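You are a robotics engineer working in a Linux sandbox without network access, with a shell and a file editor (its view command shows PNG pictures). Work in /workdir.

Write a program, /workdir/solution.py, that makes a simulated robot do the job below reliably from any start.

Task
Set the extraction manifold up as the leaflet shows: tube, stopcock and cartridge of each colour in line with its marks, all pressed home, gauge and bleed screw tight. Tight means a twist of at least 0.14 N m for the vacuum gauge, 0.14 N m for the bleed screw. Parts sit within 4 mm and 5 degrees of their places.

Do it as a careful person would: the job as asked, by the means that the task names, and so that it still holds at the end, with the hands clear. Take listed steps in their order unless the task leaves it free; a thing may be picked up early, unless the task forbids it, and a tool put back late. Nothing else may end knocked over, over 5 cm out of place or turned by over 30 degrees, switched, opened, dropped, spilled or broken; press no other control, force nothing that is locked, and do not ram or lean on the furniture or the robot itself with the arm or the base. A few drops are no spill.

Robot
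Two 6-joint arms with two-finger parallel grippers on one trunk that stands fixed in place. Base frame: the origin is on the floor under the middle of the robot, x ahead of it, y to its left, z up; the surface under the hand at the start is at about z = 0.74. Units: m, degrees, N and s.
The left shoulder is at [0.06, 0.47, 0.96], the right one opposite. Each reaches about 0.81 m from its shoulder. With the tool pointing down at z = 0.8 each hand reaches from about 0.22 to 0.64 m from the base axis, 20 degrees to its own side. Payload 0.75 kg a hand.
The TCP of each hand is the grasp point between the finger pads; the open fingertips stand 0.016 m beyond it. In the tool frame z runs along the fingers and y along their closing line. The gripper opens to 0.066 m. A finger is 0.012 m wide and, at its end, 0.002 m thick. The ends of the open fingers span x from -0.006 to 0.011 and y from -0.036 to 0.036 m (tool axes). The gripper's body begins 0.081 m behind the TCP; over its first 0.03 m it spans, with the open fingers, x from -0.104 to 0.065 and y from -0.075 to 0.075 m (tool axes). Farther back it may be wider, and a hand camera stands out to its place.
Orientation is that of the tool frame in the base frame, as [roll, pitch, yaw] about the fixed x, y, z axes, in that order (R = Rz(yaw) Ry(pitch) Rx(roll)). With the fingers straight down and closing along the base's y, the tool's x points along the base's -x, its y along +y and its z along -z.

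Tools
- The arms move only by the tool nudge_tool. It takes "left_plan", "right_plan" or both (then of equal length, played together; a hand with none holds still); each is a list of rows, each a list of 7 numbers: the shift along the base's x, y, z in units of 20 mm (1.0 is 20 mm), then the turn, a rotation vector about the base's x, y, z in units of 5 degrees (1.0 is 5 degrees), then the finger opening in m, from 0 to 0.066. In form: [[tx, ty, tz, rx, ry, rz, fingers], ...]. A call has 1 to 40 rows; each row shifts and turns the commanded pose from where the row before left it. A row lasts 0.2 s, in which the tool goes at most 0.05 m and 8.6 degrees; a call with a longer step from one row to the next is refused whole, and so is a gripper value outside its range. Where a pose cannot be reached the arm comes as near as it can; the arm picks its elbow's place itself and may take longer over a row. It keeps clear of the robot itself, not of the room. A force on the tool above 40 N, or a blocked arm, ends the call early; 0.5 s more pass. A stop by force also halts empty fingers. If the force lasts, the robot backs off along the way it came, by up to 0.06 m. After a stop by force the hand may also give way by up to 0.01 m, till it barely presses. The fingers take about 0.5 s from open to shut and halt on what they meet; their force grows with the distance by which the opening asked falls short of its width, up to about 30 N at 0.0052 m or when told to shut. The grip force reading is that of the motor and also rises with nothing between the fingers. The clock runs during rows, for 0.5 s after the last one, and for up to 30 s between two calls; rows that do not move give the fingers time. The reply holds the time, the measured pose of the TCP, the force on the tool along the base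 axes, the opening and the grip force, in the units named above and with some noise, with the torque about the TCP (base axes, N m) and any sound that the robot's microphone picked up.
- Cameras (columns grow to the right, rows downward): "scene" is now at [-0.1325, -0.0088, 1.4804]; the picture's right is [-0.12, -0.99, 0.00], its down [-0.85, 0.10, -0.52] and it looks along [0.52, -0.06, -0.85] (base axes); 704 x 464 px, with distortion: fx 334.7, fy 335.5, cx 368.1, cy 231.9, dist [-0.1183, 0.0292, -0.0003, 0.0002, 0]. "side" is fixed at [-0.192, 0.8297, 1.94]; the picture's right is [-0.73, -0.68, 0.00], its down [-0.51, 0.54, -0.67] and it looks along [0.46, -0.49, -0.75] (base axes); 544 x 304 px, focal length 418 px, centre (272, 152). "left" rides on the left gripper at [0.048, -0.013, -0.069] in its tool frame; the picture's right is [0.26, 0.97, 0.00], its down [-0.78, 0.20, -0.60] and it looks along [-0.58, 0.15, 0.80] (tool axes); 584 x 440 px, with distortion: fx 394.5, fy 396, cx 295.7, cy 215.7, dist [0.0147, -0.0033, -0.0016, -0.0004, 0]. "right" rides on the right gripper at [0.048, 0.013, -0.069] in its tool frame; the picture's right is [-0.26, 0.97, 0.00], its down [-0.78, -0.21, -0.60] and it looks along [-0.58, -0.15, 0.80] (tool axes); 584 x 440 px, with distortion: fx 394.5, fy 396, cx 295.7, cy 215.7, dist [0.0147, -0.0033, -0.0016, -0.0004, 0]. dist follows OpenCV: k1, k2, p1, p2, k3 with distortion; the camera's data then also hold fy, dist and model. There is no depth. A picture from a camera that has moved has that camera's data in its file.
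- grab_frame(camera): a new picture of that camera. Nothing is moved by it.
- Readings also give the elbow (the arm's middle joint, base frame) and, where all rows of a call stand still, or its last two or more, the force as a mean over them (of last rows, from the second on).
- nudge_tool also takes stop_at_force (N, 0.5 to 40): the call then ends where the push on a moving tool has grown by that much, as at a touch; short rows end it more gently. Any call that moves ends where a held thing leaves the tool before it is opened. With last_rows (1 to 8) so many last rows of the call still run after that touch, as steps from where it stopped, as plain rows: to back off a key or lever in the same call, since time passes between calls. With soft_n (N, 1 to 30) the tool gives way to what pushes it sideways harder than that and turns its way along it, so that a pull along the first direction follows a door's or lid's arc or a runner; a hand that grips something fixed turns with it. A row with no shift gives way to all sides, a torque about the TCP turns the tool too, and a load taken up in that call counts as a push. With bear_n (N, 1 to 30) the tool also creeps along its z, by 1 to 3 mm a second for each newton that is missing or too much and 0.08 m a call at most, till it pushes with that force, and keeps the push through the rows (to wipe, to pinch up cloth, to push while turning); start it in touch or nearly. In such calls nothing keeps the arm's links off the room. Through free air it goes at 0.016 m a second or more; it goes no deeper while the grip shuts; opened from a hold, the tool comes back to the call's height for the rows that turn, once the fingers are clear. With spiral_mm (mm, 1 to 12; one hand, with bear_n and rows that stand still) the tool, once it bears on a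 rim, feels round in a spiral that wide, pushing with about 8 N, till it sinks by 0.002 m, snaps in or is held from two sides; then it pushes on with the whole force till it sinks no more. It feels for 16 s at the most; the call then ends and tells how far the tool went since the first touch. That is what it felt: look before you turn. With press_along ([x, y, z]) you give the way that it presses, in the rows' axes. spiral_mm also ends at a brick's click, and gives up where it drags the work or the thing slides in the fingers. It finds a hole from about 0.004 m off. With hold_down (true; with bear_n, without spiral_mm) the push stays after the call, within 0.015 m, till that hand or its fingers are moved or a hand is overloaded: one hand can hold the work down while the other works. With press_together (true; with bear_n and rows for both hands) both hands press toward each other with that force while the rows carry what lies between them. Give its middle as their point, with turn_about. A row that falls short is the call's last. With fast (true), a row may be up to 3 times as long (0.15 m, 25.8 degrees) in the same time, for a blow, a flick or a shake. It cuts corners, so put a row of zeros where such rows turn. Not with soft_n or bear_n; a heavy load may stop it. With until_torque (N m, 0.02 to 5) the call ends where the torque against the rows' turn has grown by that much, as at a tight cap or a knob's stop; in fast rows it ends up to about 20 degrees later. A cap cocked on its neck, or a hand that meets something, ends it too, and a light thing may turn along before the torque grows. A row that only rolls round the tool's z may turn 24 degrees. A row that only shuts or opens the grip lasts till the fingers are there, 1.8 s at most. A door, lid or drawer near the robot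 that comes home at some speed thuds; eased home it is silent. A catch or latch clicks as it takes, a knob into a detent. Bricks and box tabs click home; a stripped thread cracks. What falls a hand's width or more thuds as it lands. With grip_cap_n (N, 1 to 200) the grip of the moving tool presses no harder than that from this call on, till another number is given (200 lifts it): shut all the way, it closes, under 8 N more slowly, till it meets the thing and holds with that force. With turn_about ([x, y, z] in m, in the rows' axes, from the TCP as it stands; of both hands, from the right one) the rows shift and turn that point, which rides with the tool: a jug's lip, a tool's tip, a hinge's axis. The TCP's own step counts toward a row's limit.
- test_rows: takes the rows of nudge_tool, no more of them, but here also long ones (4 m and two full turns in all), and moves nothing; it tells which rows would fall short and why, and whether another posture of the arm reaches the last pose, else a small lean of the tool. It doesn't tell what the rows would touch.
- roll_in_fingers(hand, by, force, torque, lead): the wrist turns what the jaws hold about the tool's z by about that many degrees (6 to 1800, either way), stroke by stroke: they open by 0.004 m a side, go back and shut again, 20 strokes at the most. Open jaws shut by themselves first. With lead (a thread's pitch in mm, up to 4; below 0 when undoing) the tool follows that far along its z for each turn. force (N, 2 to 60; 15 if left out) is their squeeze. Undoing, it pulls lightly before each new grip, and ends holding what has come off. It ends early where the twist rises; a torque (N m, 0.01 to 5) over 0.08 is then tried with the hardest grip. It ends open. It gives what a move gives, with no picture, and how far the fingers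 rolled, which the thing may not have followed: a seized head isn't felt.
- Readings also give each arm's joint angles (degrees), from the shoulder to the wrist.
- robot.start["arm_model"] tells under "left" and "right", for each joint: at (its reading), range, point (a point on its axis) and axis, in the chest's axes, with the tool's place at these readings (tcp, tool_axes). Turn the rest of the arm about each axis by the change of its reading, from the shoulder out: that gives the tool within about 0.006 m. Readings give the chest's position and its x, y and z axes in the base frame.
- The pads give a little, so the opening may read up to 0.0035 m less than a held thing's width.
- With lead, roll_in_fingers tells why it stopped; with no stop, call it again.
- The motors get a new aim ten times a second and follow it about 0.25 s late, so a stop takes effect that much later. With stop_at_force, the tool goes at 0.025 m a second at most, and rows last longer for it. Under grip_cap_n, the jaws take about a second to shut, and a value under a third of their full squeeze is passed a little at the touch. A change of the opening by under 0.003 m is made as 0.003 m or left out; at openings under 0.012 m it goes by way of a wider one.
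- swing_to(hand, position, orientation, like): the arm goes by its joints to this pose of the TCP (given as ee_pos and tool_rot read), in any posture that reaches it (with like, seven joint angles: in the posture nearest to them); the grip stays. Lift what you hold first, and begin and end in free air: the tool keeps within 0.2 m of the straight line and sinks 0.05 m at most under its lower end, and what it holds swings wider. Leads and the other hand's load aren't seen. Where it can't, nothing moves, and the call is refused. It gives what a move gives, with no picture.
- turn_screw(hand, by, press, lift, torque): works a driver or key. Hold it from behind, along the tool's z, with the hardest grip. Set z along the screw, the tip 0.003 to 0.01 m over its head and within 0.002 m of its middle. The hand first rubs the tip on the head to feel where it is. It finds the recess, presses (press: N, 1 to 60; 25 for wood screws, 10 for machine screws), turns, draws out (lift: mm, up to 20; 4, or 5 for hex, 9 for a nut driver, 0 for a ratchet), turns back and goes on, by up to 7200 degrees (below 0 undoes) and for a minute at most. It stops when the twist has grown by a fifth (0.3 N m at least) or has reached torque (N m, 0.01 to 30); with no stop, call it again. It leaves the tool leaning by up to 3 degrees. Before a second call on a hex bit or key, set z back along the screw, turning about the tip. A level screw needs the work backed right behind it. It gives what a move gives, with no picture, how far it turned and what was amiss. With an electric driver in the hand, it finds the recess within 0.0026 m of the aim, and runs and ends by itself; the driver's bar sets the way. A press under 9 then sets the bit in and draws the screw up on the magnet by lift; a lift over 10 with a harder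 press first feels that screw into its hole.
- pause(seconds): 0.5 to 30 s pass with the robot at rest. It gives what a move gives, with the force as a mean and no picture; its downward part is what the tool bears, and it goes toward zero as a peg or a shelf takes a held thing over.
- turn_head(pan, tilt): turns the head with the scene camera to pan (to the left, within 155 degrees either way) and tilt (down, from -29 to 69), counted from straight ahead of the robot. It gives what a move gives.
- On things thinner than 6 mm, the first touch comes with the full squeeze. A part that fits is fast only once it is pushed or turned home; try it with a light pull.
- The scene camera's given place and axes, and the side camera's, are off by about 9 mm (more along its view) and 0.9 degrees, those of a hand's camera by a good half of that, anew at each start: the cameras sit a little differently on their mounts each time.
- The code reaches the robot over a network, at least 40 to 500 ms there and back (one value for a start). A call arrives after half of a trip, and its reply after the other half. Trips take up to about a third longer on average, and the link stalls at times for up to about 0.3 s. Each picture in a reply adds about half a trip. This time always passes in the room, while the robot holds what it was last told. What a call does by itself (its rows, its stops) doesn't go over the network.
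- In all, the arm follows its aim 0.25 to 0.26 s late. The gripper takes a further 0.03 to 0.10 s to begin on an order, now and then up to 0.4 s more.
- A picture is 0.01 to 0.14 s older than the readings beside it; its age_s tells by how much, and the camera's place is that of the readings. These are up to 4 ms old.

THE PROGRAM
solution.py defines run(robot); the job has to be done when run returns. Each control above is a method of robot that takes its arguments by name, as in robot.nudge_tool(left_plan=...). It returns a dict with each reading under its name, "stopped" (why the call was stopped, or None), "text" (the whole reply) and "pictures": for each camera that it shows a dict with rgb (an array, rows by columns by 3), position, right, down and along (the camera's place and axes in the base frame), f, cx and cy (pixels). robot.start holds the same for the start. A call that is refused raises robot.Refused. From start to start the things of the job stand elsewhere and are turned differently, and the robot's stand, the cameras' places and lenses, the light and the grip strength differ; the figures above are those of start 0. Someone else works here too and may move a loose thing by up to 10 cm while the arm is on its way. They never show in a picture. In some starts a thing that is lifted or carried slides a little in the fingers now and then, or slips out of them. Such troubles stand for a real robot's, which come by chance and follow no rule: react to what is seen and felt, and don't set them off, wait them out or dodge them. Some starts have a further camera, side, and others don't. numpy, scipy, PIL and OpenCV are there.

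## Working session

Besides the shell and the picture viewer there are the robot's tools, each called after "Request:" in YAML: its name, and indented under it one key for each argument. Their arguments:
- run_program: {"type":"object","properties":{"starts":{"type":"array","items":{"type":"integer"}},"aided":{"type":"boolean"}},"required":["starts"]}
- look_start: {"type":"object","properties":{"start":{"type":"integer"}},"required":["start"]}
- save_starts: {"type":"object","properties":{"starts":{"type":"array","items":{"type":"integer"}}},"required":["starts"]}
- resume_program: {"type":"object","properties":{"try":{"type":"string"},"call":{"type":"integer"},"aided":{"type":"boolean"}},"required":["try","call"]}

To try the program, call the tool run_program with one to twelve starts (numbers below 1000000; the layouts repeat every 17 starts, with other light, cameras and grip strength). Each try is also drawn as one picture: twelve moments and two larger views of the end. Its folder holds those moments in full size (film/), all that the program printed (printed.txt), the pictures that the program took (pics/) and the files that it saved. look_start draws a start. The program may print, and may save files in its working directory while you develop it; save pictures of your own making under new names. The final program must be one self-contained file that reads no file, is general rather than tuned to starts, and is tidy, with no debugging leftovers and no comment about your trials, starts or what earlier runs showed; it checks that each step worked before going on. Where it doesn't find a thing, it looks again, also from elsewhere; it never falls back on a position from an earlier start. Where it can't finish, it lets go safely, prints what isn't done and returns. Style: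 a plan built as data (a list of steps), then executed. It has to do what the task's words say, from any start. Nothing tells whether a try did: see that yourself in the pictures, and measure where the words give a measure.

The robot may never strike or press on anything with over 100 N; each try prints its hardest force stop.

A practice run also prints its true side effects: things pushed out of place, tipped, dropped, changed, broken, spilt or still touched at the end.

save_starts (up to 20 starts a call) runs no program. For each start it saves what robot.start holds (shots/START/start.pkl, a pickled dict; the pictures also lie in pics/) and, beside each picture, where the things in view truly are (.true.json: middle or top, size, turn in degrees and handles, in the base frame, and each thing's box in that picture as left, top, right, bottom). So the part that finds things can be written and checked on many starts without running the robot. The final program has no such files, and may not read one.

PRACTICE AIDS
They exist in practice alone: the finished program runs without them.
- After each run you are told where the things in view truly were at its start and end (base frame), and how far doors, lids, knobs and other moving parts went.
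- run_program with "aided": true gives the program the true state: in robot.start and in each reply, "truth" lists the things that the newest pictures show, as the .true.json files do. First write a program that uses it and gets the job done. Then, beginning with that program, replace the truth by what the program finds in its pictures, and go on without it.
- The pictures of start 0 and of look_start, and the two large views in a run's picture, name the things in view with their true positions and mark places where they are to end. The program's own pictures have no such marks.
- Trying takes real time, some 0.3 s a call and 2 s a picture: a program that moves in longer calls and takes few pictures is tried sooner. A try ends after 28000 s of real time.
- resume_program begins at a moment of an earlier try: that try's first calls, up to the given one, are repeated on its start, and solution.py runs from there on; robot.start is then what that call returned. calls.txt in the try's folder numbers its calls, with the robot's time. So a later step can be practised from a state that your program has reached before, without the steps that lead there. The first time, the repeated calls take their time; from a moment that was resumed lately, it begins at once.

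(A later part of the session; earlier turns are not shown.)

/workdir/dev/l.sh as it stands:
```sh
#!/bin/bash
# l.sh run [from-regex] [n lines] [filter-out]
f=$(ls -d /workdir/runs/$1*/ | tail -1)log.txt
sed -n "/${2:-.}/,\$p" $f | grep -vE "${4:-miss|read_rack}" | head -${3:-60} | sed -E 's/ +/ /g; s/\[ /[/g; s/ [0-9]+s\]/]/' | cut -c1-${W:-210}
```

```bash
cd /workdir/dev; sed -i "/TUBESNAP/d; /LIDSNAP/d" p10_fitter.py p11_crew.py; W=170 ./l.sh 030_start0 '\[255 ' 14 'miss|TRUE'; echo; W=190 ./l.sh 030_start2 '===== purple cart' 75 'miss|TRUE|nudge.*go<|regard_load<look'; echo;  W=150 ./l.sh 030_start4 '\[39 ' 16 'miss|nudge'
```

```text
[255] nudge r 5 go<approach<insert<deliver F [-8.7 -15.1 -1.7] w38.2 z909.3
[256] fit p101 regard_load<look<approach<insert s0.66 w0.52 d0.64 n57 ch [-0.3 0.5 0.2] [0.1 0.5 -0. ]
[256] fit p101 find<look<approach<insert s0.87 w0.84 d1.19 n101 ch [0.2 -0.2 -0.2] [-0. 0. 0.]
[257] nudge r 4 go<approach<insert<deliver F [3. 3. 3.6] w38.2 z898.4
[258] fit p102 regard_load<look<approach<insert s0.69 w0.59 d0.65 n57 ch [-0.3 0.4 0.1] [0. 0.5 -0. ]
[258] fit p102 find<look<approach<insert s0.88 w0.79 d1.21 n121 ch [-0.3 -0. 0.5] [0. 0. 0.1]
[258] over (0.6 -0.1 4.9|-0.0 0.1 0.2)
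[259] nudge r 4 lower<insert<deliver<fit F [3.5 4.4 13. ] w38.2 z896.1
[260] fit p103 regard_load<load_over<insert<deliver s0.65 w0.53 d0.68 n52 ch [0.1 0.5 0.4] [-0.1 2.7 0.1]
[260] load (1.4 0.3 2.8|-0.1 1.7 -0.4) slid (-1.9 -0.2 0.3|-0.3 2.5 0.3)
[261] nudge r 1 grip<let_go<insert<deliver F [1.5 2.7 3.5] w54.2 z893.5 heard: thud
[262] nudge r 5 go<rise<let_go<insert F [0.4 -1.4 -5.6] w54.2 z918.3
[263] fit p104 check_part<insert<deliver<fit s0.34 w0.05 d1.64 n88 ch [1.1 -0.1 -0.6] [-0. 0. -0.1]
[263] fit p104 check_part<insert<deliver<fit s0.02 w0.01 d1.91 n54 ch [0. -0.1 -1.2] [0.1 0. 0. ]

[561] ===== purple cartridge left cost 0.18 tilt 28 head -0 turns 0 30
[564] fit p185 find<look<approach<fetch s0.92 w0.92 d1.06 n126 ch [0.8 -0.2 0.6] [0.1 0.2 0.1]
[566] fit p186 find<look<approach<fetch s0.93 w0.93 d0.71 n132 ch [-0.5 0.2 0.2] [0.1 0.1 0.1]
[570] fit p187 find<look<approach<fetch s0.91 w0.88 d0.37 n200 ch [0.8 -0.1 -0. ] [0. 0. -0.1]
[572] fit p188 find<look<approach<fetch s0.90 w0.87 d0.40 n181 ch [0.1 0. -0.2] [-0. 0.1 -0.1]
[573] nudge l 1 grip<close_on<fetch<fit F [-6.3 1.3 -0.2] w14.2 z800.7
[575] fit p189 regard_load<fetch<fit s0.76 w0.58 d1.01 n109 ch [-0.8 0.9 0.3] [0.1 0.3 -0.1]
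[577] fit p190 find<look<approach<insert s0.73 w0.48 d2.51 n56 ch [-2.4 1.4 0.1] [0. 0. 0.]
[577] fit p190 find<look<approach<insert s0.10 w0.07 d3.26 n121 ch [2.4 3.2 0.2] [0. 0. -0.1]
[577] fit p190 find<look<approach<insert s0.11 w0.02 d2.91 n220 ch [0.9 1. 0.1] [-0. -0. 0.9]
[577] fit p190 find<look<approach<insert s0.09 w0.06 d2.81 n371 ch [-5. 3. 0.1] [-0. -0. 1.2]
[577] TROUBLE Lost the lid was not found @ look:1092<approach:1535<insert:1597<deliver:1854<fit:1846
[581] fit p191 find<seek<inspect<recover s0.95 w0.87 d0.59 n543 ch [-0.3 0.6 0.9] [0.2 -0.1 -0.1]
[581] CK 581 step 10
[583] fit p192 find<look<approach<insert s0.81 w0.66 d2.29 n65 ch [-2.2 0.9 0.4] [-0.1 -0.1 0. ]
[585] fit p193 find<look<approach<insert s0.73 w0.64 d1.95 n28 ch [-0.2 -0.5 0.1] [-0. -0. 0.]
[587] fit p194 find<look<approach<insert s0.75 w0.52 d1.79 n42 ch [-0.3 0.1 0. ] [-0. -0. 0.1]
[587] over (0.8 -0.5 13.6|0.2 0.1 -0.1)
[588] nudge l 6 lower<insert<deliver<fit F [0.8 -5.5 15.8] w14.2 z952.4
[589] nudge l 5 press<insert<deliver<fit F [-4. 8.1 15.7] w14.2 z952.5
[590] nudge l 5 press<insert<deliver<fit F [0.4 -2.4 26. ] w14.2 z952.5
[591] nudge l 4 press<insert<deliver<fit F [1. -2.1 2.4] w14.2 z952.3
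[592] fit p195 regard_load<load_over<insert<deliver s0.63 w0.48 d1.04 n107 ch [-0.8 1. 0.4] [0.1 1.1 -0. ]
[592] load (3.0 -1.0 10.0|-0.5 -0.8 0.1) slid (-2.0 0.1 -0.7|0.1 1.0 -0.2)
[592] TROUBLE Trouble the purple cartridge did not go into its hole @ insert:1609<deliver:1854<fit:1846
[594] CK 594 step 10
[597] fit p196 find<look<approach<insert s0.78 w0.60 d2.39 n56 ch [-0.1 0.2 0. ] [-0. -0.1 0. ]
[600] fit p197 find<look<approach<insert s0.67 w0.62 d2.07 n22 ch [-0.1 0.2 0.1] [-0. -0. 0.]
[602] fit p198 find<look<approach<insert s0.73 w0.51 d1.81 n38 ch [-0. -0.6 0.1] [-0. -0.1 -0. ]
[606] fit p199 find<look<approach<insert s0.75 w0.55 d1.80 n39 ch [-0.5 -0.2 -0.1] [-0. -0. 0.1]
[606] over (0.4 0.2 12.8|0.1 0.0 -0.2)
[607] nudge l 5 lower<insert<deliver<fit F [1.6 -4.7 13.9] w14.2 z949.5
[608] nudge l 5 press<insert<deliver<fit F [-1.2 2.4 14.2] w14.2 z949.4
[609] nudge l 5 press<insert<deliver<fit F [0.5 1. 19.6] w14.2 z948.7
[610] nudge l 4 press<insert<deliver<fit F [4.6 -11.7 5.9] w14.2 z948.3
[611] fit p200 regard_load<load_over<insert<deliver s0.68 w0.58 d1.06 n109 ch [-0.8 1. 0.6] [0.1 2.7 -0. ]
[611] load (0.5 0.1 5.9|-0.1 0.4 0.2) slid (-3.9 0.0 -0.4|0.1 2.7 -0.2)
[611] TROUBLE Trouble the purple cartridge did not go into its hole @ insert:1609<deliver:1854<fit:1846
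[613] CK 613 step 10
[616] fit p201 find<look<approach<insert s0.49 w0.27 d3.47 n36 ch [-1. 9.4 0.4] [0.1 -0. 1.8]
[616] fit p201 find<look<approach<insert s0.12 w0.09 d4.19 n86 ch [1.7 -7.7 -0. ] [-0. -0. 1.8]
[616] fit p201 find<look<approach<insert s0.11 w0.09 d3.10 n127 ch [-4.3 -1.3 -0.4] [0. -0. -0.3]
[616] fit p201 find<look<approach<insert s0.10 w0.03 d2.28 n298 ch [-1.7 -3.9 -0.2] [-0. 0. -0.7]
[616] TROUBLE Lost the lid was not found @ look:1092<approach:1535<insert:1597<deliver:1854<fit:1846
[621] fit p202 find<seek<inspect<recover s0.30 w0.14 d1.41 n551 ch [-3.1 -12. -1.2] [-0. -0.1 2.5]
[621] fit p202 find<seek<inspect<recover s0.22 w0.16 d1.43 n476 ch [1.7 -9.9 -0.7] [0. -0. 0.7]
[621] fit p202 find<seek<inspect<recover s0.23 w0.18 d1.85 n448 ch [-0.3 -0.2 -0.1] [0. -0. 0.3]
[621] fit p202 find<seek<inspect<recover s0.22 w0.08 d1.73 n561 ch [0.2 -8.9 -0.7] [0.1 -0.1 2.5]
[623] fit p203 find<seek<inspect<recover s0.32 w0.19 d1.44 n496 ch [-0.2 -8.9 -1.5] [-0.3 -0. 0.2]
[623] fit p203 find<seek<inspect<recover s0.22 w0.21 d2.09 n375 ch [-1.8 -5.2 -0.5] [0.1 -0. 1.7]
[623] fit p203 find<seek<inspect<recover s0.24 w0.07 d1.92 n507 ch [-0.3 -6.9 -0.2] [0. -0.1 3.9]
[623] fit p203 find<seek<inspect<recover s0.21 w0.16 d1.44 n523 ch [-3.6 -5.2 -0.1] [0. 0. -2.5]
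[625] fit p204 find<seek<inspect<recover s0.25 w0.17 d1.49 n451 ch [-2. -8.1 -0.9] [-0.1 0. -1. ]
[625] fit p204 find<seek<inspect<recover s0.24 w0.18 d1.94 n440 ch [-6.8 -10.9 -0.3] [-0. -0.1 0.3]
[625] fit p204 find<seek<inspect<recover s0.30 w0.27 d2.31 n333 ch [0.9 -3.7 -0.2] [0. -0. -0.2]
[625] fit p204 find<seek<inspect<recover s0.23 w0.15 d1.43 n540 ch [-5.2 4. 0.2] [-0. -0. 0.7]
[625] TROUBLE Lost the lid was not found @ seek:1704<inspect:1707<recover:1913
[628] fit p205 find<seek<inspect<recover s0.34 w0.16 d1.38 n550 ch [-2. -8.6 -1.8] [-0.1 -0.1 1. ]
[628] fit p205 find<seek<inspect<recover s0.21 w0.13 d1.45 n474 ch [2.3 -8.6 -0.5] [0. 0. 0.5]
[628] fit p205 find<seek<inspect<recover s0.28 w0.13 d1.34 n571 ch [-8.6 -10.3 -0. ] [0.3 0. 0.1]
[628] fit p205 find<seek<inspect<recover s0.23 w0.14 d1.87 n440 ch [-1.6 2. -0.3] [0. -0.1 0.8]
[630] fit p206 find<seek<inspect<recover s0.33 w0.23 d1.29 n499 ch [1.6 -10.9 -0.4] [-0. -0.1 -0. ]
[630] fit p206 find<seek<inspect<recover s0.24 w0.07 d1.90 n516 ch [-0.6 -6.8 -0.7] [-0. -0. 6.]
[630] fit p206 find<seek<inspect<recover s0.20 w0.16 d1.44 n606 ch [-2.8 -2.2 -0. ] [-0. -0. 0.4]
[630] fit p206 find<seek<inspect<recover s0.24 w0.21 d1.96 n443 ch [2.4 0.3 0. ] [0.1 -0. 0.8]
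[632] fit p207 find<seek<inspect<recover s0.26 w0.18 d1.60 n436 ch [-2.2 -8.4 -0.2] [0. -0. -0.9]
[632] fit p207 find<seek<inspect<recover s0.25 w0.12 d2.21 n428 ch [-2. 2.7 0.5] [0. -0. 4.6]
[632] fit p207 find<seek<inspect<recover s0.24 w0.21 d2.49 n295 ch [2.9 3.3 0. ] [-0. 0. 1.7]
[632] fit p207 find<seek<inspect<recover s0.24 w0.15 d1.93 n421 ch [1.6 9.7 -0. ] [-0. 0.1 -0.5]
[632] TROUBLE Lost the lid was not found @ seek:1704<inspect:1707<recover:1913

[39] fit p19 shift_tank<bring_tank s0.12 w0.02 d7.56 n149 ch [0.3 -4.1 -0.3] [-0.1 -0. 2.9]
[39] TROUBLE Lost the tank was not found @ shift_tank:1734<bring_tank:1819
[39] TRUE manifold tank [0.39, -0.133, 0.787] -95.0 0 [0.74, 0.835]
[42] fit p20 find<seek<inspect<recover s0.28 w0.01 d2.89 n315 ch [0.1 -3.4 -0.3] [0. 0.1 -1.9]
[42] fit p20 find<seek<inspect<recover s0.26 w0.01 d2.97 n323 ch [-2.4 17.1 1.6] [-0.2 0.2 -4.8]
[42] fit p20 find<seek<inspect<recover s0.29 w0.02 d4.33 n307 ch [0.7 19.2 1.2] [-0.2 -0. 1. ]
[42] fit p20 find<seek<inspect<recover s0.31 w0.02 d3.19 n314 ch [-0.8 10. 0.7] [-0.1 0.2 -7.7]
[44] fit p21 find<seek<inspect<recover s0.25 w0.02 d5.71 n316 ch [-0.7 -3.7 -0.2] [0. 0.1 -1.9]
[44] fit p21 find<seek<inspect<recover s0.09 w0.00 d2.58 n287 ch [-3.5 -11.3 -0. ] [0. -0. 3.8]
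[44] fit p21 find<seek<inspect<recover s0.06 w0.01 d2.69 n295 ch [-6.1 -6.7 0.4] [0. 0. 2.7]
[44] fit p21 find<seek<inspect<recover s0.27 w0.06 d3.20 n312 ch [4.8 12.6 0.6] [-0.1 0.2 -7.7]
[46] fit p22 find<seek<inspect<recover s0.30 w0.06 d2.05 n371 ch [-0.5 -4.7 -0. ] [0. 0. -1.8]
[46] fit p22 find<seek<inspect<recover s0.30 w0.05 d1.66 n381 ch [1.7 17.5 1. ] [-0.2 -0. 1.1]
[46] fit p22 find<seek<inspect<recover s0.28 w0.04 d3.04 n364 ch [1.4 -3.3 -0.1] [0.1 -0.4 12.6]
[46] fit p22 find<seek<inspect<recover s0.28 w0.00 d3.93 n330 ch [-1.6 14.3 1. ] [-0.1 -0. 1.1]
[46] TROUBLE Lost the tank was not found @ seek:1704<inspect:1707<recover:1913
```

```bash
cd /workdir/dev && ls -la && wc -l p*.py drun.py && cat b.sh s.sh l.sh
```

```text
total 1260
drwxr-xr-x 3 agent agent   4096 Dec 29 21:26 .
drwxr-xr-x 8 agent agent   4096 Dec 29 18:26 ..
-rw-r--r-- 1 agent agent  46001 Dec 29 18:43 TR.pkl
-rwxr-xr-x 1 agent agent    369 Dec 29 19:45 b.sh
drwxr-xr-x 2 agent agent   4096 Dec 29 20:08 bak5
-rw-r--r-- 1 agent agent   4381 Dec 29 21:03 dbg.py
-rw-r--r-- 1 agent agent   1646 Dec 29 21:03 drun.py
-rw-r--r-- 1 agent agent   1465 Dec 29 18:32 dv.py
-rw-r--r-- 1 agent agent    915 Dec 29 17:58 e1.py
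-rw-r--r-- 1 agent agent   2469 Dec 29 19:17 e10.py
-rw-r--r-- 1 agent agent   1584 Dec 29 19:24 e11.py
-rw-r--r-- 1 agent agent   1306 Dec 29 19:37 e12.py
-rw-r--r-- 1 agent agent   1077 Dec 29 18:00 e2.py
-rw-r--r-- 1 agent agent   1401 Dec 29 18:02 e3.py
-rw-r--r-- 1 agent agent    902 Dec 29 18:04 e4.py
-rw-r--r-- 1 agent agent   1247 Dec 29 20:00 e40.py
-rw-r--r-- 1 agent agent    911 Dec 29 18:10 e5.py
-rw-r--r-- 1 agent agent   1150 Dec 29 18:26 e6.py
-rw-r--r-- 1 agent agent   1231 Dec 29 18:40 e7.py
-rw-r--r-- 1 agent agent   2823 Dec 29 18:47 e8.py
-rw-r--r-- 1 agent agent   1110 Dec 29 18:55 e9.py
-rw-r--r-- 1 agent agent    322 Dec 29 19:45 ed.py
-rw-r--r-- 1 agent agent   1825 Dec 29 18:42 geo.py
-rwxr-xr-x 1 agent agent    251 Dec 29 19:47 l.sh
-rw-r--r-- 1 agent agent    288 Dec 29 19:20 m.py
-rw-r--r-- 1 agent agent 838738 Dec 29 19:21 maps.pkl
-rwxr-xr-x 1 agent agent    245 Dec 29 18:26 mk.sh
-rw-r--r-- 1 agent agent    786 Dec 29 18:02 mont.py
-rw-r--r-- 1 agent agent  13275 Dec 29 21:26 p10_fitter.py
-rw-r--r-- 1 agent agent   8803 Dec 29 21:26 p11_crew.py
-rw-r--r-- 1 agent agent   2794 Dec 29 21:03 p1_base.py
-rw-r--r-- 1 agent agent   8369 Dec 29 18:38 p2_solids.py
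-rw-r--r-- 1 agent agent  16573 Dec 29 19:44 p3_vision.py
-rw-r--r-- 1 agent agent   8397 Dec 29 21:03 p4_things.py
-rw-r--r-- 1 agent agent  10679 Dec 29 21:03 p5_arm.py
-rw-r--r-- 1 agent agent   3049 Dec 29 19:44 p6_bench.py
-rw-r--r-- 1 agent agent   9150 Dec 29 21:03 p7_hand.py
-rw-r--r-- 1 agent agent   5672 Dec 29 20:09 p8_racks.py
-rw-r--r-- 1 agent agent  12177 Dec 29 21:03 p9_plan.py
-rw-r--r-- 1 agent agent    811 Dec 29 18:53 plot.py
-rwxr-xr-x 1 agent agent    338 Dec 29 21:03 s.sh
-rw-r--r-- 1 agent agent    707 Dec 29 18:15 t1.py
-rw-r--r-- 1 agent agent   1287 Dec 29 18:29 t10.py
-rw-r--r-- 1 agent agent   1877 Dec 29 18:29 t11.py
-rw-r--r-- 1 agent agent    530 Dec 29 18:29 t12.py
-rw-r--r-- 1 agent agent   1387 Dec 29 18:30 t13.py
-rw-r--r-- 1 agent agent   1563 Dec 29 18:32 t14.py
-rw-r--r-- 1 agent agent    795 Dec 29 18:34 t15.py
-rw-r--r-- 1 agent agent    402 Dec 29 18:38 t16.py
-rw-r--r-- 1 agent agent   1354 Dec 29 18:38 t17.py
-rw-r--r-- 1 agent agent   1251 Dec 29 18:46 t18.py
-rw-r--r-- 1 agent agent   2529 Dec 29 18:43 t19.py
-rw-r--r-- 1 agent agent   1127 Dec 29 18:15 t2.py
-rw-r--r-- 1 agent agent    478 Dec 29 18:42 t20.py
-rw-r--r-- 1 agent agent   1577 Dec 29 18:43 t21.py
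-rw-r--r-- 1 agent agent   1941 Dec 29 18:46 t22.py
-rw-r--r-- 1 agent agent    197 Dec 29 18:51 t23.py
-rw-r--r-- 1 agent agent    723 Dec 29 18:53 t24.py
-rw-r--r-- 1 agent agent    755 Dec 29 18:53 t25.py
-rw-r--r-- 1 agent agent    472 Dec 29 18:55 t26.py
-rw-r--r-- 1 agent agent   1024 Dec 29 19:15 t27.py
-rw-r--r-- 1 agent agent    825 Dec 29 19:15 t28.py
-rw-r--r-- 1 agent agent   1140 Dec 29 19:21 t29.py
-rw-r--r-- 1 agent agent   2474 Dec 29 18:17 t3.py
-rw-r--r-- 1 agent agent   2694 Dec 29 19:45 t30.py
-rw-r--r-- 1 agent agent    302 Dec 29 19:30 t31.py
-rw-r--r-- 1 agent agent    504 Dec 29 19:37 t32.py
-rw-r--r-- 1 agent agent    968 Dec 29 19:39 t33.py
-rw-r--r-- 1 agent agent   1502 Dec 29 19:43 t34.py
-rw-r--r-- 1 agent agent   1527 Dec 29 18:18 t4.py
-rw-r--r-- 1 agent agent   2579 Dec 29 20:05 t40.py
-rw-r--r-- 1 agent agent   1932 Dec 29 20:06 t41.py
-rw-r--r-- 1 agent agent   2850 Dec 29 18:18 t5.py
-rw-r--r-- 1 agent agent   1588 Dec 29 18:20 t6.py
-rw-r--r-- 1 agent agent   2279 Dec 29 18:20 t7.py
-rw-r--r-- 1 agent agent   1759 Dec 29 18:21 t8.py
-rw-r--r-- 1 agent agent    195 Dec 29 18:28 t9.py
-rw-r--r-- 1 agent agent   3937 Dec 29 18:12 x0.py
   256 p10_fitter.py
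   182 p11_crew.py
   101 p1_base.py
   161 p2_solids.py
   290 p3_vision.py
   169 p4_things.py
   196 p5_arm.py
    57 p6_bench.py
   187 p7_hand.py
   100 p8_racks.py
   214 p9_plan.py
    13 plot.py
    31 drun.py
  1957 total
#!/bin/bash
# b.sh [last step] [run call] -> dev solution.py
cd /workdir/dev; R=None; [ -n "$2" ] && R="'$(ls -d /workdir/runs/$2*/ | tail -1)ck$3.pkl'"
echo "RESUME, LAST = $R, ${1:-99}" > /tmp/cfg.py
./mk.sh p1_base.py p2_solids.py p3_vision.py p4_things.py p5_arm.py p6_bench.py p7_hand.py p8_racks.py p9_plan.py p10_fitter.py p11_crew.py dbg.py /tmp/cfg.py drun.py
#!/bin/bash
# s.sh run-prefix : short summary of every start of a run
for d in /workdir/runs/$1*/; do echo "== $(basename $d)"; grep -E "${2:-TROUBLE|CRASH|DONE|SNAP|NIP|stopped|thud|crack|MOVE}" $d/log.txt | grep -v 'torque grew' | sed -E 's/ +/ /g; s/\[ /[/g; s/ [0-9]+s\]/]/; s/\|-?0.0 -?0.0//g; s/ 740.0//g' | cut -c1-${W:-200}; done
#!/bin/bash
# l.sh run [from-regex] [n lines] [filter-out]
f=$(ls -d /workdir/runs/$1*/ | tail -1)log.txt
sed -n "/${2:-.}/,\$p" $f | grep -vE "${4:-miss|read_rack}" | head -${3:-60} | sed -E 's/ +/ /g; s/\[ /[/g; s/ [0-9]+s\]/]/' | cut -c1-${W:-210}
```

```bash
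cd /workdir/dev && cat p1_base.py p2_solids.py p4_things.py
```

```text
"""Sets up a vacuum extraction manifold with a two-armed robot.

The arms are soft and their readings are only roughly true, so every grasp and every insertion
is steered by the hand's own camera: solid models of the parts are fitted to the edges in its
pictures. The scene camera supplies a map of the bench, which is used to plan the grasps and to
slide the tank to where the working arm reaches it.
"""
from collections import namedtuple
from contextlib import contextmanager
from itertools import islice, product

import cv2
import numpy as np
from scipy.optimize import least_squares, linear_sum_assignment
from scipy.sparse import csr_matrix
from scipy.sparse.csgraph import dijkstra
from scipy.spatial import ConvexHull
from scipy.spatial.distance import cdist
from scipy.spatial.transform import Rotation

MM = 0.001
BENCH = 0.74
UP = np.array([0.0, 0.0, 1.0])
COLOURS = ("red", "yellow", "green", "blue", "purple")


class Trouble(Exception):
    """A step could not be done."""


class Lost(Trouble):
    """A thing is not where the map has it."""

    def __init__(self, thing):
        super().__init__(f"the {thing.name} was not found")
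        self.thing = thing


class Moved(Trouble):
    """A thing has turned up in another place, so that the way to it must be planned anew."""


# ----------------------------------------------------------------------------------------------
# Poses: 4 x 4 matrices, metres and degrees
# ----------------------------------------------------------------------------------------------

def turn(vector):
    return cv2.Rodrigues(np.asarray(vector, float))[0]


def turn_vector(matrix):
    return Rotation.from_matrix(matrix).as_rotvec()


def pose(place=(0, 0, 0), rotation=None):
    result = np.eye(4)
    result[:3, 3] = place
    if rotation is not None:
        result[:3, :3] = rotation
    return result


def planar(x, y, yaw, z=0.0):
    return pose((x, y, z), turn(UP * np.radians(yaw)))


def lift(height):
    return pose(UP * height)


def inverse(frame):
    rotation = frame[:3, :3].T
    return pose(-rotation @ frame[:3, 3], rotation)


def apply(frame, points):
    return np.asarray(points, float) @ frame[:3, :3].T + frame[:3, 3]


def yaw_of(frame):
    return np.degrees(np.arctan2(frame[1, 0], frame[0, 0]))


def lean_of(frame):
    return np.degrees(np.arccos(np.clip(frame[2, 2], -1, 1)))


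def wrap(angle):
    return (angle + 180) % 360 - 180


def unit(vectors):
    return vectors / (np.linalg.norm(vectors, axis=-1, keepdims=True) + 1e-12)


def tool_pose(place, heading, tilt=0.0):
    """The tool pointing down, then leant by tilt so that it points toward the heading."""
    leant = turn((0, -np.radians(tilt), 0)) @ np.diag([-1.0, 1.0, -1.0])
    return pose(place, turn(UP * np.radians(heading)) @ leant)


# ----------------------------------------------------------------------------------------------
# Solid models
# ----------------------------------------------------------------------------------------------

# How each material looks, as a multiple of the bench's red, green and blue, and how opaque it is.
LOOKS = {
    "white": (1.20, 1.27, 1.42, 1.0),
    "grey": (0.60, 0.63, 0.70, 1.0),
    "dark": (0.41, 0.45, 0.54, 1.0),
    "black": (0.22, 0.23, 0.27, 1.0),
    "finger": (0.16, 0.17, 0.19, 1.0),
    "brass": (0.80, 0.62, 0.17, 1.0),
    "clear": (0.62, 0.68, 0.78, 0.65),
    "glass": (0.62, 0.82, 0.85, 0.14),
    "glass edges": (1.0, 1.0, 1.0, 0.0),
    "red": (1.10, 0.38, 0.40, 1.0),
    "yellow": (1.30, 1.18, 0.40, 1.0),
    "green": (0.42, 0.88, 0.60, 1.0),
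    "blue": (0.42, 0.65, 1.38, 1.0),
    "purple": (0.72, 0.52, 1.18, 1.0),
}
SIDE_LIGHT = np.array([0.56, 0.53, 0.48])
EDGE_SPACING = 1.25 * MM


class Hull:
    """A convex solid with flat faces. trust tells how far a fit may rely on its edges."""

    def __init__(self, corners, look, trust=1.0):
        self.corners, self.look, self.trust = np.array(corners, float) * MM, look, trust
        hull = ConvexHull(self.corners)
        self.planes = hull.equations[np.unique(hull.equations.round(5), axis=0, return_index=True)[1]]
        self.lines = sorted(
            tuple(sorted(set(hull.simplices[face]) & set(hull.simplices[other])))
            for face, others in enumerate(hull.neighbors) for other in others
            if face < other and hull.equations[face, :3] @ hull.equations[other, :3] < 0.95)

    def edges(self):
        points, tangents = [], []
        for first, second in self.lines:
            start, span = self.corners[first], self.corners[second] - self.corners[first]
            count = int(np.linalg.norm(span) / EDGE_SPACING - 0.33)
            points.append(start + np.outer((np.arange(count) + 1) / (count + 1), span))
            tangents.append(np.tile(unit(span), (count, 1)))
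        return np.vstack(points), np.vstack(tangents)


class Cylinder:
    """An upright cylinder; one of no height is a printed disc or the mouth of a hole."""

    def __init__(self, x, y, diameter, bottom, top, look, trust=1.0):
        self.flat = top == bottom
        top += 0.05 * self.flat
        self.shape = np.array([x, y, diameter / 2, bottom, top]) * MM
        self.look, self.trust = look, trust
        x, y, radius = x * MM, y * MM, diameter / 2 * MM
        self.corners = np.array([(x + radius * np.cos(a), y + radius * np.sin(a), z * MM)
                                 for a in np.arange(8) * np.pi / 4 for z in (bottom, top)])

    def edges(self):
        x, y, radius, bottom, top = self.shape
        count = 24 if radius > 5.3 * MM else 12
        angles = np.arange(count) * 2 * np.pi / count
        outward = np.column_stack([np.cos(angles), np.sin(angles), 0 * angles])
        heights = (top,) if self.flat else (bottom, top)
        return (np.vstack([(x, y, z) + radius * outward for z in heights]),
                np.vstack([np.cross(UP, outward)] * len(heights)))

    def outline(self, eye):
        """Points on the two lines that bound the cylinder as seen from the eye."""
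        x, y, radius, bottom, top = self.shape
        count = int((top - bottom) / (1.5 * MM) - 0.33)
        toward = np.arctan2(eye[1] - y, eye[0] - x)
        spread = np.arccos(min(1.0, radius / (np.hypot(eye[0] - x, eye[1] - y) + 1e-9)))
        return np.array([(x + radius * np.cos(a), y + radius * np.sin(a), z)
                         for a in (toward - spread, toward + spread)
                         for z in np.linspace(bottom, top, max(count, 0) + 2)[1:-1]]).reshape(-1, 3)


def box(xs, ys, zs, look, trust=1.0):
    """A box between the given limits in mm; a single number stands for a width about zero."""
    xs, ys, zs = [(-v / 2, v / 2) if np.isscalar(v) else v for v in (xs, ys, zs)]
    return Hull([(x, y, z) for x in xs for y in ys for z in zs], look, trust)


class Model:
    """Solids that are fixed to one another."""

    def __init__(self, solids):
        self.solids = solids
        self.rounds = [s for s in solids if isinstance(s, Cylinder)]
        hulls = [s for s in solids if isinstance(s, Hull)]
        self.shapes = np.array([s.shape for s in self.rounds]).reshape(-1, 5)
        most = max([len(s.planes) for s in hulls], default=1)
        self.planes = np.array([np.resize(s.planes, (most, 4)) for s in hulls]).reshape(-1, most, 4)
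        self.looks = np.array([LOOKS[s.look] for s in self.rounds + hulls])
        self.corners = np.vstack([s.corners for s in solids])
        self.fixed_edges = [(*s.edges(), s) for s in solids if s.trust]

    def edges(self, eye):
        """Points, tangents, trust and glassiness of all edges that may show from the eye."""
        found = list(self.fixed_edges)
        for solid in self.rounds:
            if solid.trust:
                points = solid.outline(eye)
                found.append((points, np.tile(UP, (len(points), 1)), solid))
        counts = [len(f[0]) for f in found]
        return (np.vstack([f[0] for f in found]), np.vstack([f[1] for f in found]),
                np.repeat([f[2].trust for f in found], counts),
                np.repeat([f[2].look.startswith("glass") for f in found], counts))

    def gap(self, points):
        """How far each point is from the nearest solid, at least."""
        sideways = np.linalg.norm(points[:, None, :2] - self.shapes[:, :2], axis=2) - self.shapes[:, 2]
        rounds = np.maximum(sideways, np.maximum(self.shapes[:, 3] - points[:, 2:], points[:, 2:] - self.shapes[:, 4]))
        hulls = (self.planes[..., :3] @ points.T + self.planes[..., 3:]).max(1).T
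        return np.hstack([rounds, hulls]).min(1)

    def hits(self, eye, rays):
        """Distance to each solid along each ray (infinite for a miss), and whether it is hit from above."""
        with np.errstate(divide="ignore", invalid="ignore"):
            offset = eye[:2] - self.shapes[:, :2]
            flat = (rays[:, :2] ** 2).sum(1)[:, None] + 1e-12
            half = rays[:, :2] @ offset.T
            root = np.sqrt(half ** 2 - flat * ((offset ** 2).sum(1) - self.shapes[:, 2] ** 2))
            low, high = [(self.shapes[:, k] - eye[2]) / rays[:, 2:] for k in (3, 4)]
            side, cap = (-half - root) / flat, np.minimum(low, high)
            enter, leave = np.maximum(side, cap), np.minimum((-half + root) / flat, np.maximum(low, high))
            round_hits = np.where((enter < leave) & (enter > 0), enter, np.inf)
            round_tops = (cap > side) & (rays[:, 2:] < 0)
            slope = (rays @ self.planes[..., :3].reshape(-1, 3).T).reshape(len(rays), *self.planes.shape[:2])
            reach = -(self.planes[..., :3] @ eye + self.planes[..., 3]) / slope
            entries = np.where(slope < 0, reach, -np.inf)
            enter, leave = entries.max(2), np.where(slope > 0, reach, np.inf).min(2)
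            hull_hits = np.where((enter < leave) & (enter > 0), enter, np.inf)
            hull_tops = self.planes[np.arange(len(self.planes)), entries.argmax(2), 2] > 0.8
        return np.hstack([round_hits, hull_hits]), np.hstack([round_tops, hull_tops])


def trace(scene, eye, rays, reach=None):
    """The colour that each ray meets in a scene of (model, pose) pairs, and how much light gets
    as far as reach."""
    distances, tops, looks = [], [], []
    for model, frame in scene:
        distance, top = model.hits(apply(inverse(frame), eye), rays @ frame[:3, :3])
        met = np.isfinite(distance).any(0)
        distances.append(distance[:, met])
        tops.append(top[:, met])
        looks.append(model.looks[met])
    distances, tops, looks = np.hstack(distances), np.hstack(tops), np.vstack(looks)
    order = np.argsort(distances, 1)[:, :9]
    distances, tops = np.take_along_axis(distances, order, 1), np.take_along_axis(tops, order, 1)
    opacity = looks[order, 3] * np.isfinite(distances)
    colours = looks[order, :3] * np.where((tops | (opacity < 1))[..., None], 1.0, SIDE_LIGHT)
    through = np.cumprod(np.column_stack([np.ones(len(rays)), 1 - opacity]), 1)
    colour = (colours * (opacity * through[:, :-1])[..., None]).sum(1) + through[:, -1:]
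    if reach is None:
        return colour
    return colour, np.prod(1 - opacity * (distances < reach[:, None] - 0.4 * MM), 1)


# ----------------------------------------------------------------------------------------------
# The things on the bench (sizes in mm; each has its origin under its middle)
# ----------------------------------------------------------------------------------------------

Part = namedtuple("Part", "kind colour")
GAUGE, BLEED = Part("gauge", "black"), Part("bleed screw", "brass")
PORT_PITCH, RACK_PITCH = 34, 37
THREAD_X, THREAD_START, THREAD_END = 116, 48.5, 42.3
BANDS = {"tube": 62, "cartridge": 57, "stopcock": 17}
TANK_FLOOR, TANK_RIM, LID_LEGS, LID_TOP, CARRIER_TOP = 6, 95, 28, 50, 52
STACKING = {"tank": 0.0, "carrier": TANK_FLOOR * MM, "lid": (TANK_RIM - LID_LEGS) * MM}


def part_solids(part, x=0, z=0):
    """The solids of a small part whose lowest point is at x, z."""
    def ring(diameter, bottom, top, look, trust=1.0):
        return Cylinder(x, 0, diameter, z + bottom, z + top, look, trust)

    if part.kind == "tube":
        return [ring(16, 4, 50, "clear", 0.5), ring(16, 50, 73.5, part.colour), ring(16, 73.5, 75, "clear", 0.2)]
    if part.kind == "cartridge":
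        return [ring(4, 0, 10, "clear", 0.3), ring(15.3, 12, 44, "clear", 0.5), ring(15.3, 44, 70, part.colour),
                ring(15.3, 70, 72.5, "clear", 0.2), ring(20, 72.5, 74, "clear", 0.2)]
    if part.kind == "stopcock":
        return [ring(4, 0, 8, "white", 0.3), ring(12, 8, 26, part.colour), ring(12, 26, 36, "white"),
                box((x - 1.4, x + 1.4), (-14.6, -10.7), (z + 10.4, z + 25.5), part.colour, 0.5),
                box((x - 3, x + 3), (-10.7, 0), (z + 15, z + 21), part.colour, 0)]
    if part.kind == "gauge":
        return [ring(10, 0, 17, "brass", 0), ring(40, 17, 35, "black"), ring(36, 35, 35, "white")]
    return [ring(10, 0, 17, "brass", 0), ring(25.4, 17, 29, "brass")]


class Thing:
    """Something that stands on the bench, with the small parts that it holds."""

    def __init__(self, name, size, solids, probes, walls=None):
        self.name, self.size, self.solids, self.own_probes = name, size, solids, probes
        self.walls = walls
        self.holds = {}
        self.frame = None
        self.stack = [self]
        self._models = {}

    @property
    def bulk(self):
        """What a hand must keep clear of."""
        return self.walls or self.model

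    def outline(self, margin=0.0):
        """The corners of its footprint, in its own axes."""
        half = np.array(self.size[:2]) * MM / 2 + margin
        return np.array([(x * half[0], y * half[1], 0) for x, y in ((1, 1), (-1, 1), (-1, -1), (1, -1))])

    @property
    def model(self):
        key = frozenset(self.holds.items())
        if key not in self._models:
            parts = [solid for part, seat in self.holds.items() for solid in part_solids(part, *seat)]
            self._models[key] = Model(self.solids + parts)
        return self._models[key]

    @property
    def probes(self):
        """Points of the thing, with the kind of surface that shows there."""
        marks = {kind: (height, "vivid") for kind, height in BANDS.items()}
        marks.update({"gauge": (35, "white"), "bleed screw": (27, "yellow")})
        return self.own_probes + [(x, 0, z + marks[part.kind][0], marks[part.kind][1], 2)
                                  for part, (x, z) in self.holds.items()]

    def move_to(self, frame):
        """Moves it on the map, with all that it stands on or that stands on it."""
        change = frame @ inverse(self.frame)
        for thing in self.stack:
            moved = change @ thing.frame
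            thing.frame = planar(*moved[:2, 3], yaw_of(moved), thing.frame[2, 3])

    @contextmanager
    def lacking(self, part):
        """Leaves one part out for a while."""
        holds, self.holds = self.holds, {other: seat for other, seat in self.holds.items() if other != part}
        try:
            yield
        finally:
            self.holds = holds

    def seat(self, part):
        x, z = self.holds[part]
        return pose((x * MM, 0, z * MM))


def grid(xs, ys, zs, kind, weight=1.0):
    return [(x, y, z, kind, weight) for x in xs for y in ys for z in zs]


def make_tank():
    """Each glass surface tints what lies behind it, so the tank is made of thin sheets."""
    def sheet(level):
        return level - 0.05, level

    solids = [box(279.4, 77.4, (-2, TANK_RIM), "glass edges"), box(268.4, 66, (7, TANK_RIM), "glass edges"),
              box(268.4, 66, sheet(7), "glass", 0)]
    for side in (1, -1):
        for x, y, bottom in ((139.7, 38.7, -2), (134.2, 33, 7)):
            solids += [box(2 * x, sheet(side * y), (bottom, TANK_RIM), "glass", 0),
                       box(sheet(side * x), 2 * y, (bottom, TANK_RIM), "glass", 0)]
        solids += [box(279.4, (side * 33, side * 38.7), sheet(TANK_RIM), "glass", 0),
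                   box((side * 134.2, side * 139.7), 66, sheet(TANK_RIM), "glass", 0)]
    probes = grid((-132, -90, -45, 0, 45, 90, 132), (-33, 33), (8, 48, 87), "tinted")
    walls = [box(280, (side * 33, side * 39), (0, TANK_RIM), "glass", 0) for side in (1, -1)]
    walls += [box((side * 134, side * 140), 78, (0, TANK_RIM), "glass", 0) for side in (1, -1)]
    return Thing("tank", (280, 78, TANK_RIM), solids, probes, Model(walls))


def make_carrier():
    solids = [box(265, 62, (0, 4), "white"), box(244, 38, (47, CARRIER_TOP), "white"),
              box(170, 32, (4, 20), "grey", 0)]
    solids += [Cylinder(side * 108, 0, 14, 4, 84, "white") for side in (1, -1)]
    probes = grid((-112, -88, -51, -17, 17, 51, 88, 112), (-13, 0, 13), (CARRIER_TOP,), "white", 0.4)
    probes += grid((-125, 125), (-24, 24), (4,), "white", 0.5)
    for index, colour in enumerate(COLOURS):
        x = (index - 2) * PORT_PITCH
        solids += [Cylinder(x, 0, 17.5, CARRIER_TOP, CARRIER_TOP, "grey", 0.4),
                   box((x - 9, x + 9), (-19.1, -11.5), (47, CARRIER_TOP + 0.1), colour)]
        probes += [(x, -15, CARRIER_TOP, colour, 2), (x, 0, CARRIER_TOP, "dark", 0.6)]
    return Thing("carrier", (265, 62, 84), solids, probes)


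def make_lid():
    solids = [box(280, 78, (30, 38), "white"), box(279, 77, (LID_LEGS, 30), "black", 0),
              box(265, 26, (38, LID_TOP), "white"), box((132, 152), 6, (41, 47), "brass", 0)]
    solids += [Cylinder(x, y, 8, 1, LID_LEGS, "black", 0.5) for x in (-129, 129) for y in (-28, 28)]
    solids += [Cylinder(x, 0, 11, LID_TOP, LID_TOP, "grey", 0.5) for x in (-THREAD_X, THREAD_X)]
    probes = grid((-130, -95, 95, 130), (-30, 30), (38,), "white") + grid((-51, -17, 17, 51), (0, 30), (44,), "white")
    for index, colour in enumerate(COLOURS):
        x = (index - 2) * PORT_PITCH
        solids += [Cylinder(x, -26, 16.8, 38, 38, colour), Cylinder(x, 0, 4.6, LID_TOP, LID_TOP, "dark", 0.3)]
        probes.append((x, -26, 38, colour, 3))
    return Thing("lid", (304, 78, LID_TOP), solids, probes)


def make_leaflet():
    """A board that leans back from the front edge of its footprint."""
    board = Hull([(x, y, z) for x in (-212, 212) for y, z in ((-80, 0), (80, 257), (80, 0))], "white", 0)
    probes = []
    for share in (0.04, 0.3, 0.6, 0.96):
        y, z = 160 * share - 80, round(257 * share)
        probes += grid((-200, -140, -70, 0, 70, 140, 200), (y,), (z,), "white")
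        probes += grid((-226, 226), (y,), (z,), "white", -1)
    probes += grid((-200, -100, 0, 100, 200), (-92,), (0,), "white", -1)
    probes += grid((-200, -100, 0, 100, 200), (88,), (272,), "white", -1)
    return Thing("leaflet", (424, 160, 257), [board], probes)


# For each kind of rack: its length, width and height, and how high above the bench its parts stand.
RACKS = {"tube": (190, 44, 30, 4), "cartridge": (190, 44, 34, 4), "stopcock": (190, 48, 16, 8),
         "screw": (130, 56, 18, 10)}


def make_rack(kind, colours=COLOURS):
    length, width, height, foot = RACKS[kind]
    xs, ys = np.linspace(-1, 1, 6) * (length / 2 - 6), (6 - width / 2, width / 2 - 6)
    probes = grid(xs, ys, (3, height), "dark", 0.5)
    probes += grid((-length / 2 - 12, length / 2 + 12), (0,), (height // 2,), "dark", -1)
    rack = Thing(kind + " rack", (length, width, height), [box(length, width, (0, height), "dark")], probes)
    if kind == "screw":
        rack.holds = {BLEED: (-33, foot), GAUGE: (33, foot)}
    else:
        rack.holds = {Part(kind, colour): ((index - 2) * RACK_PITCH, foot) for index, colour in enumerate(colours)}
    return rack
```

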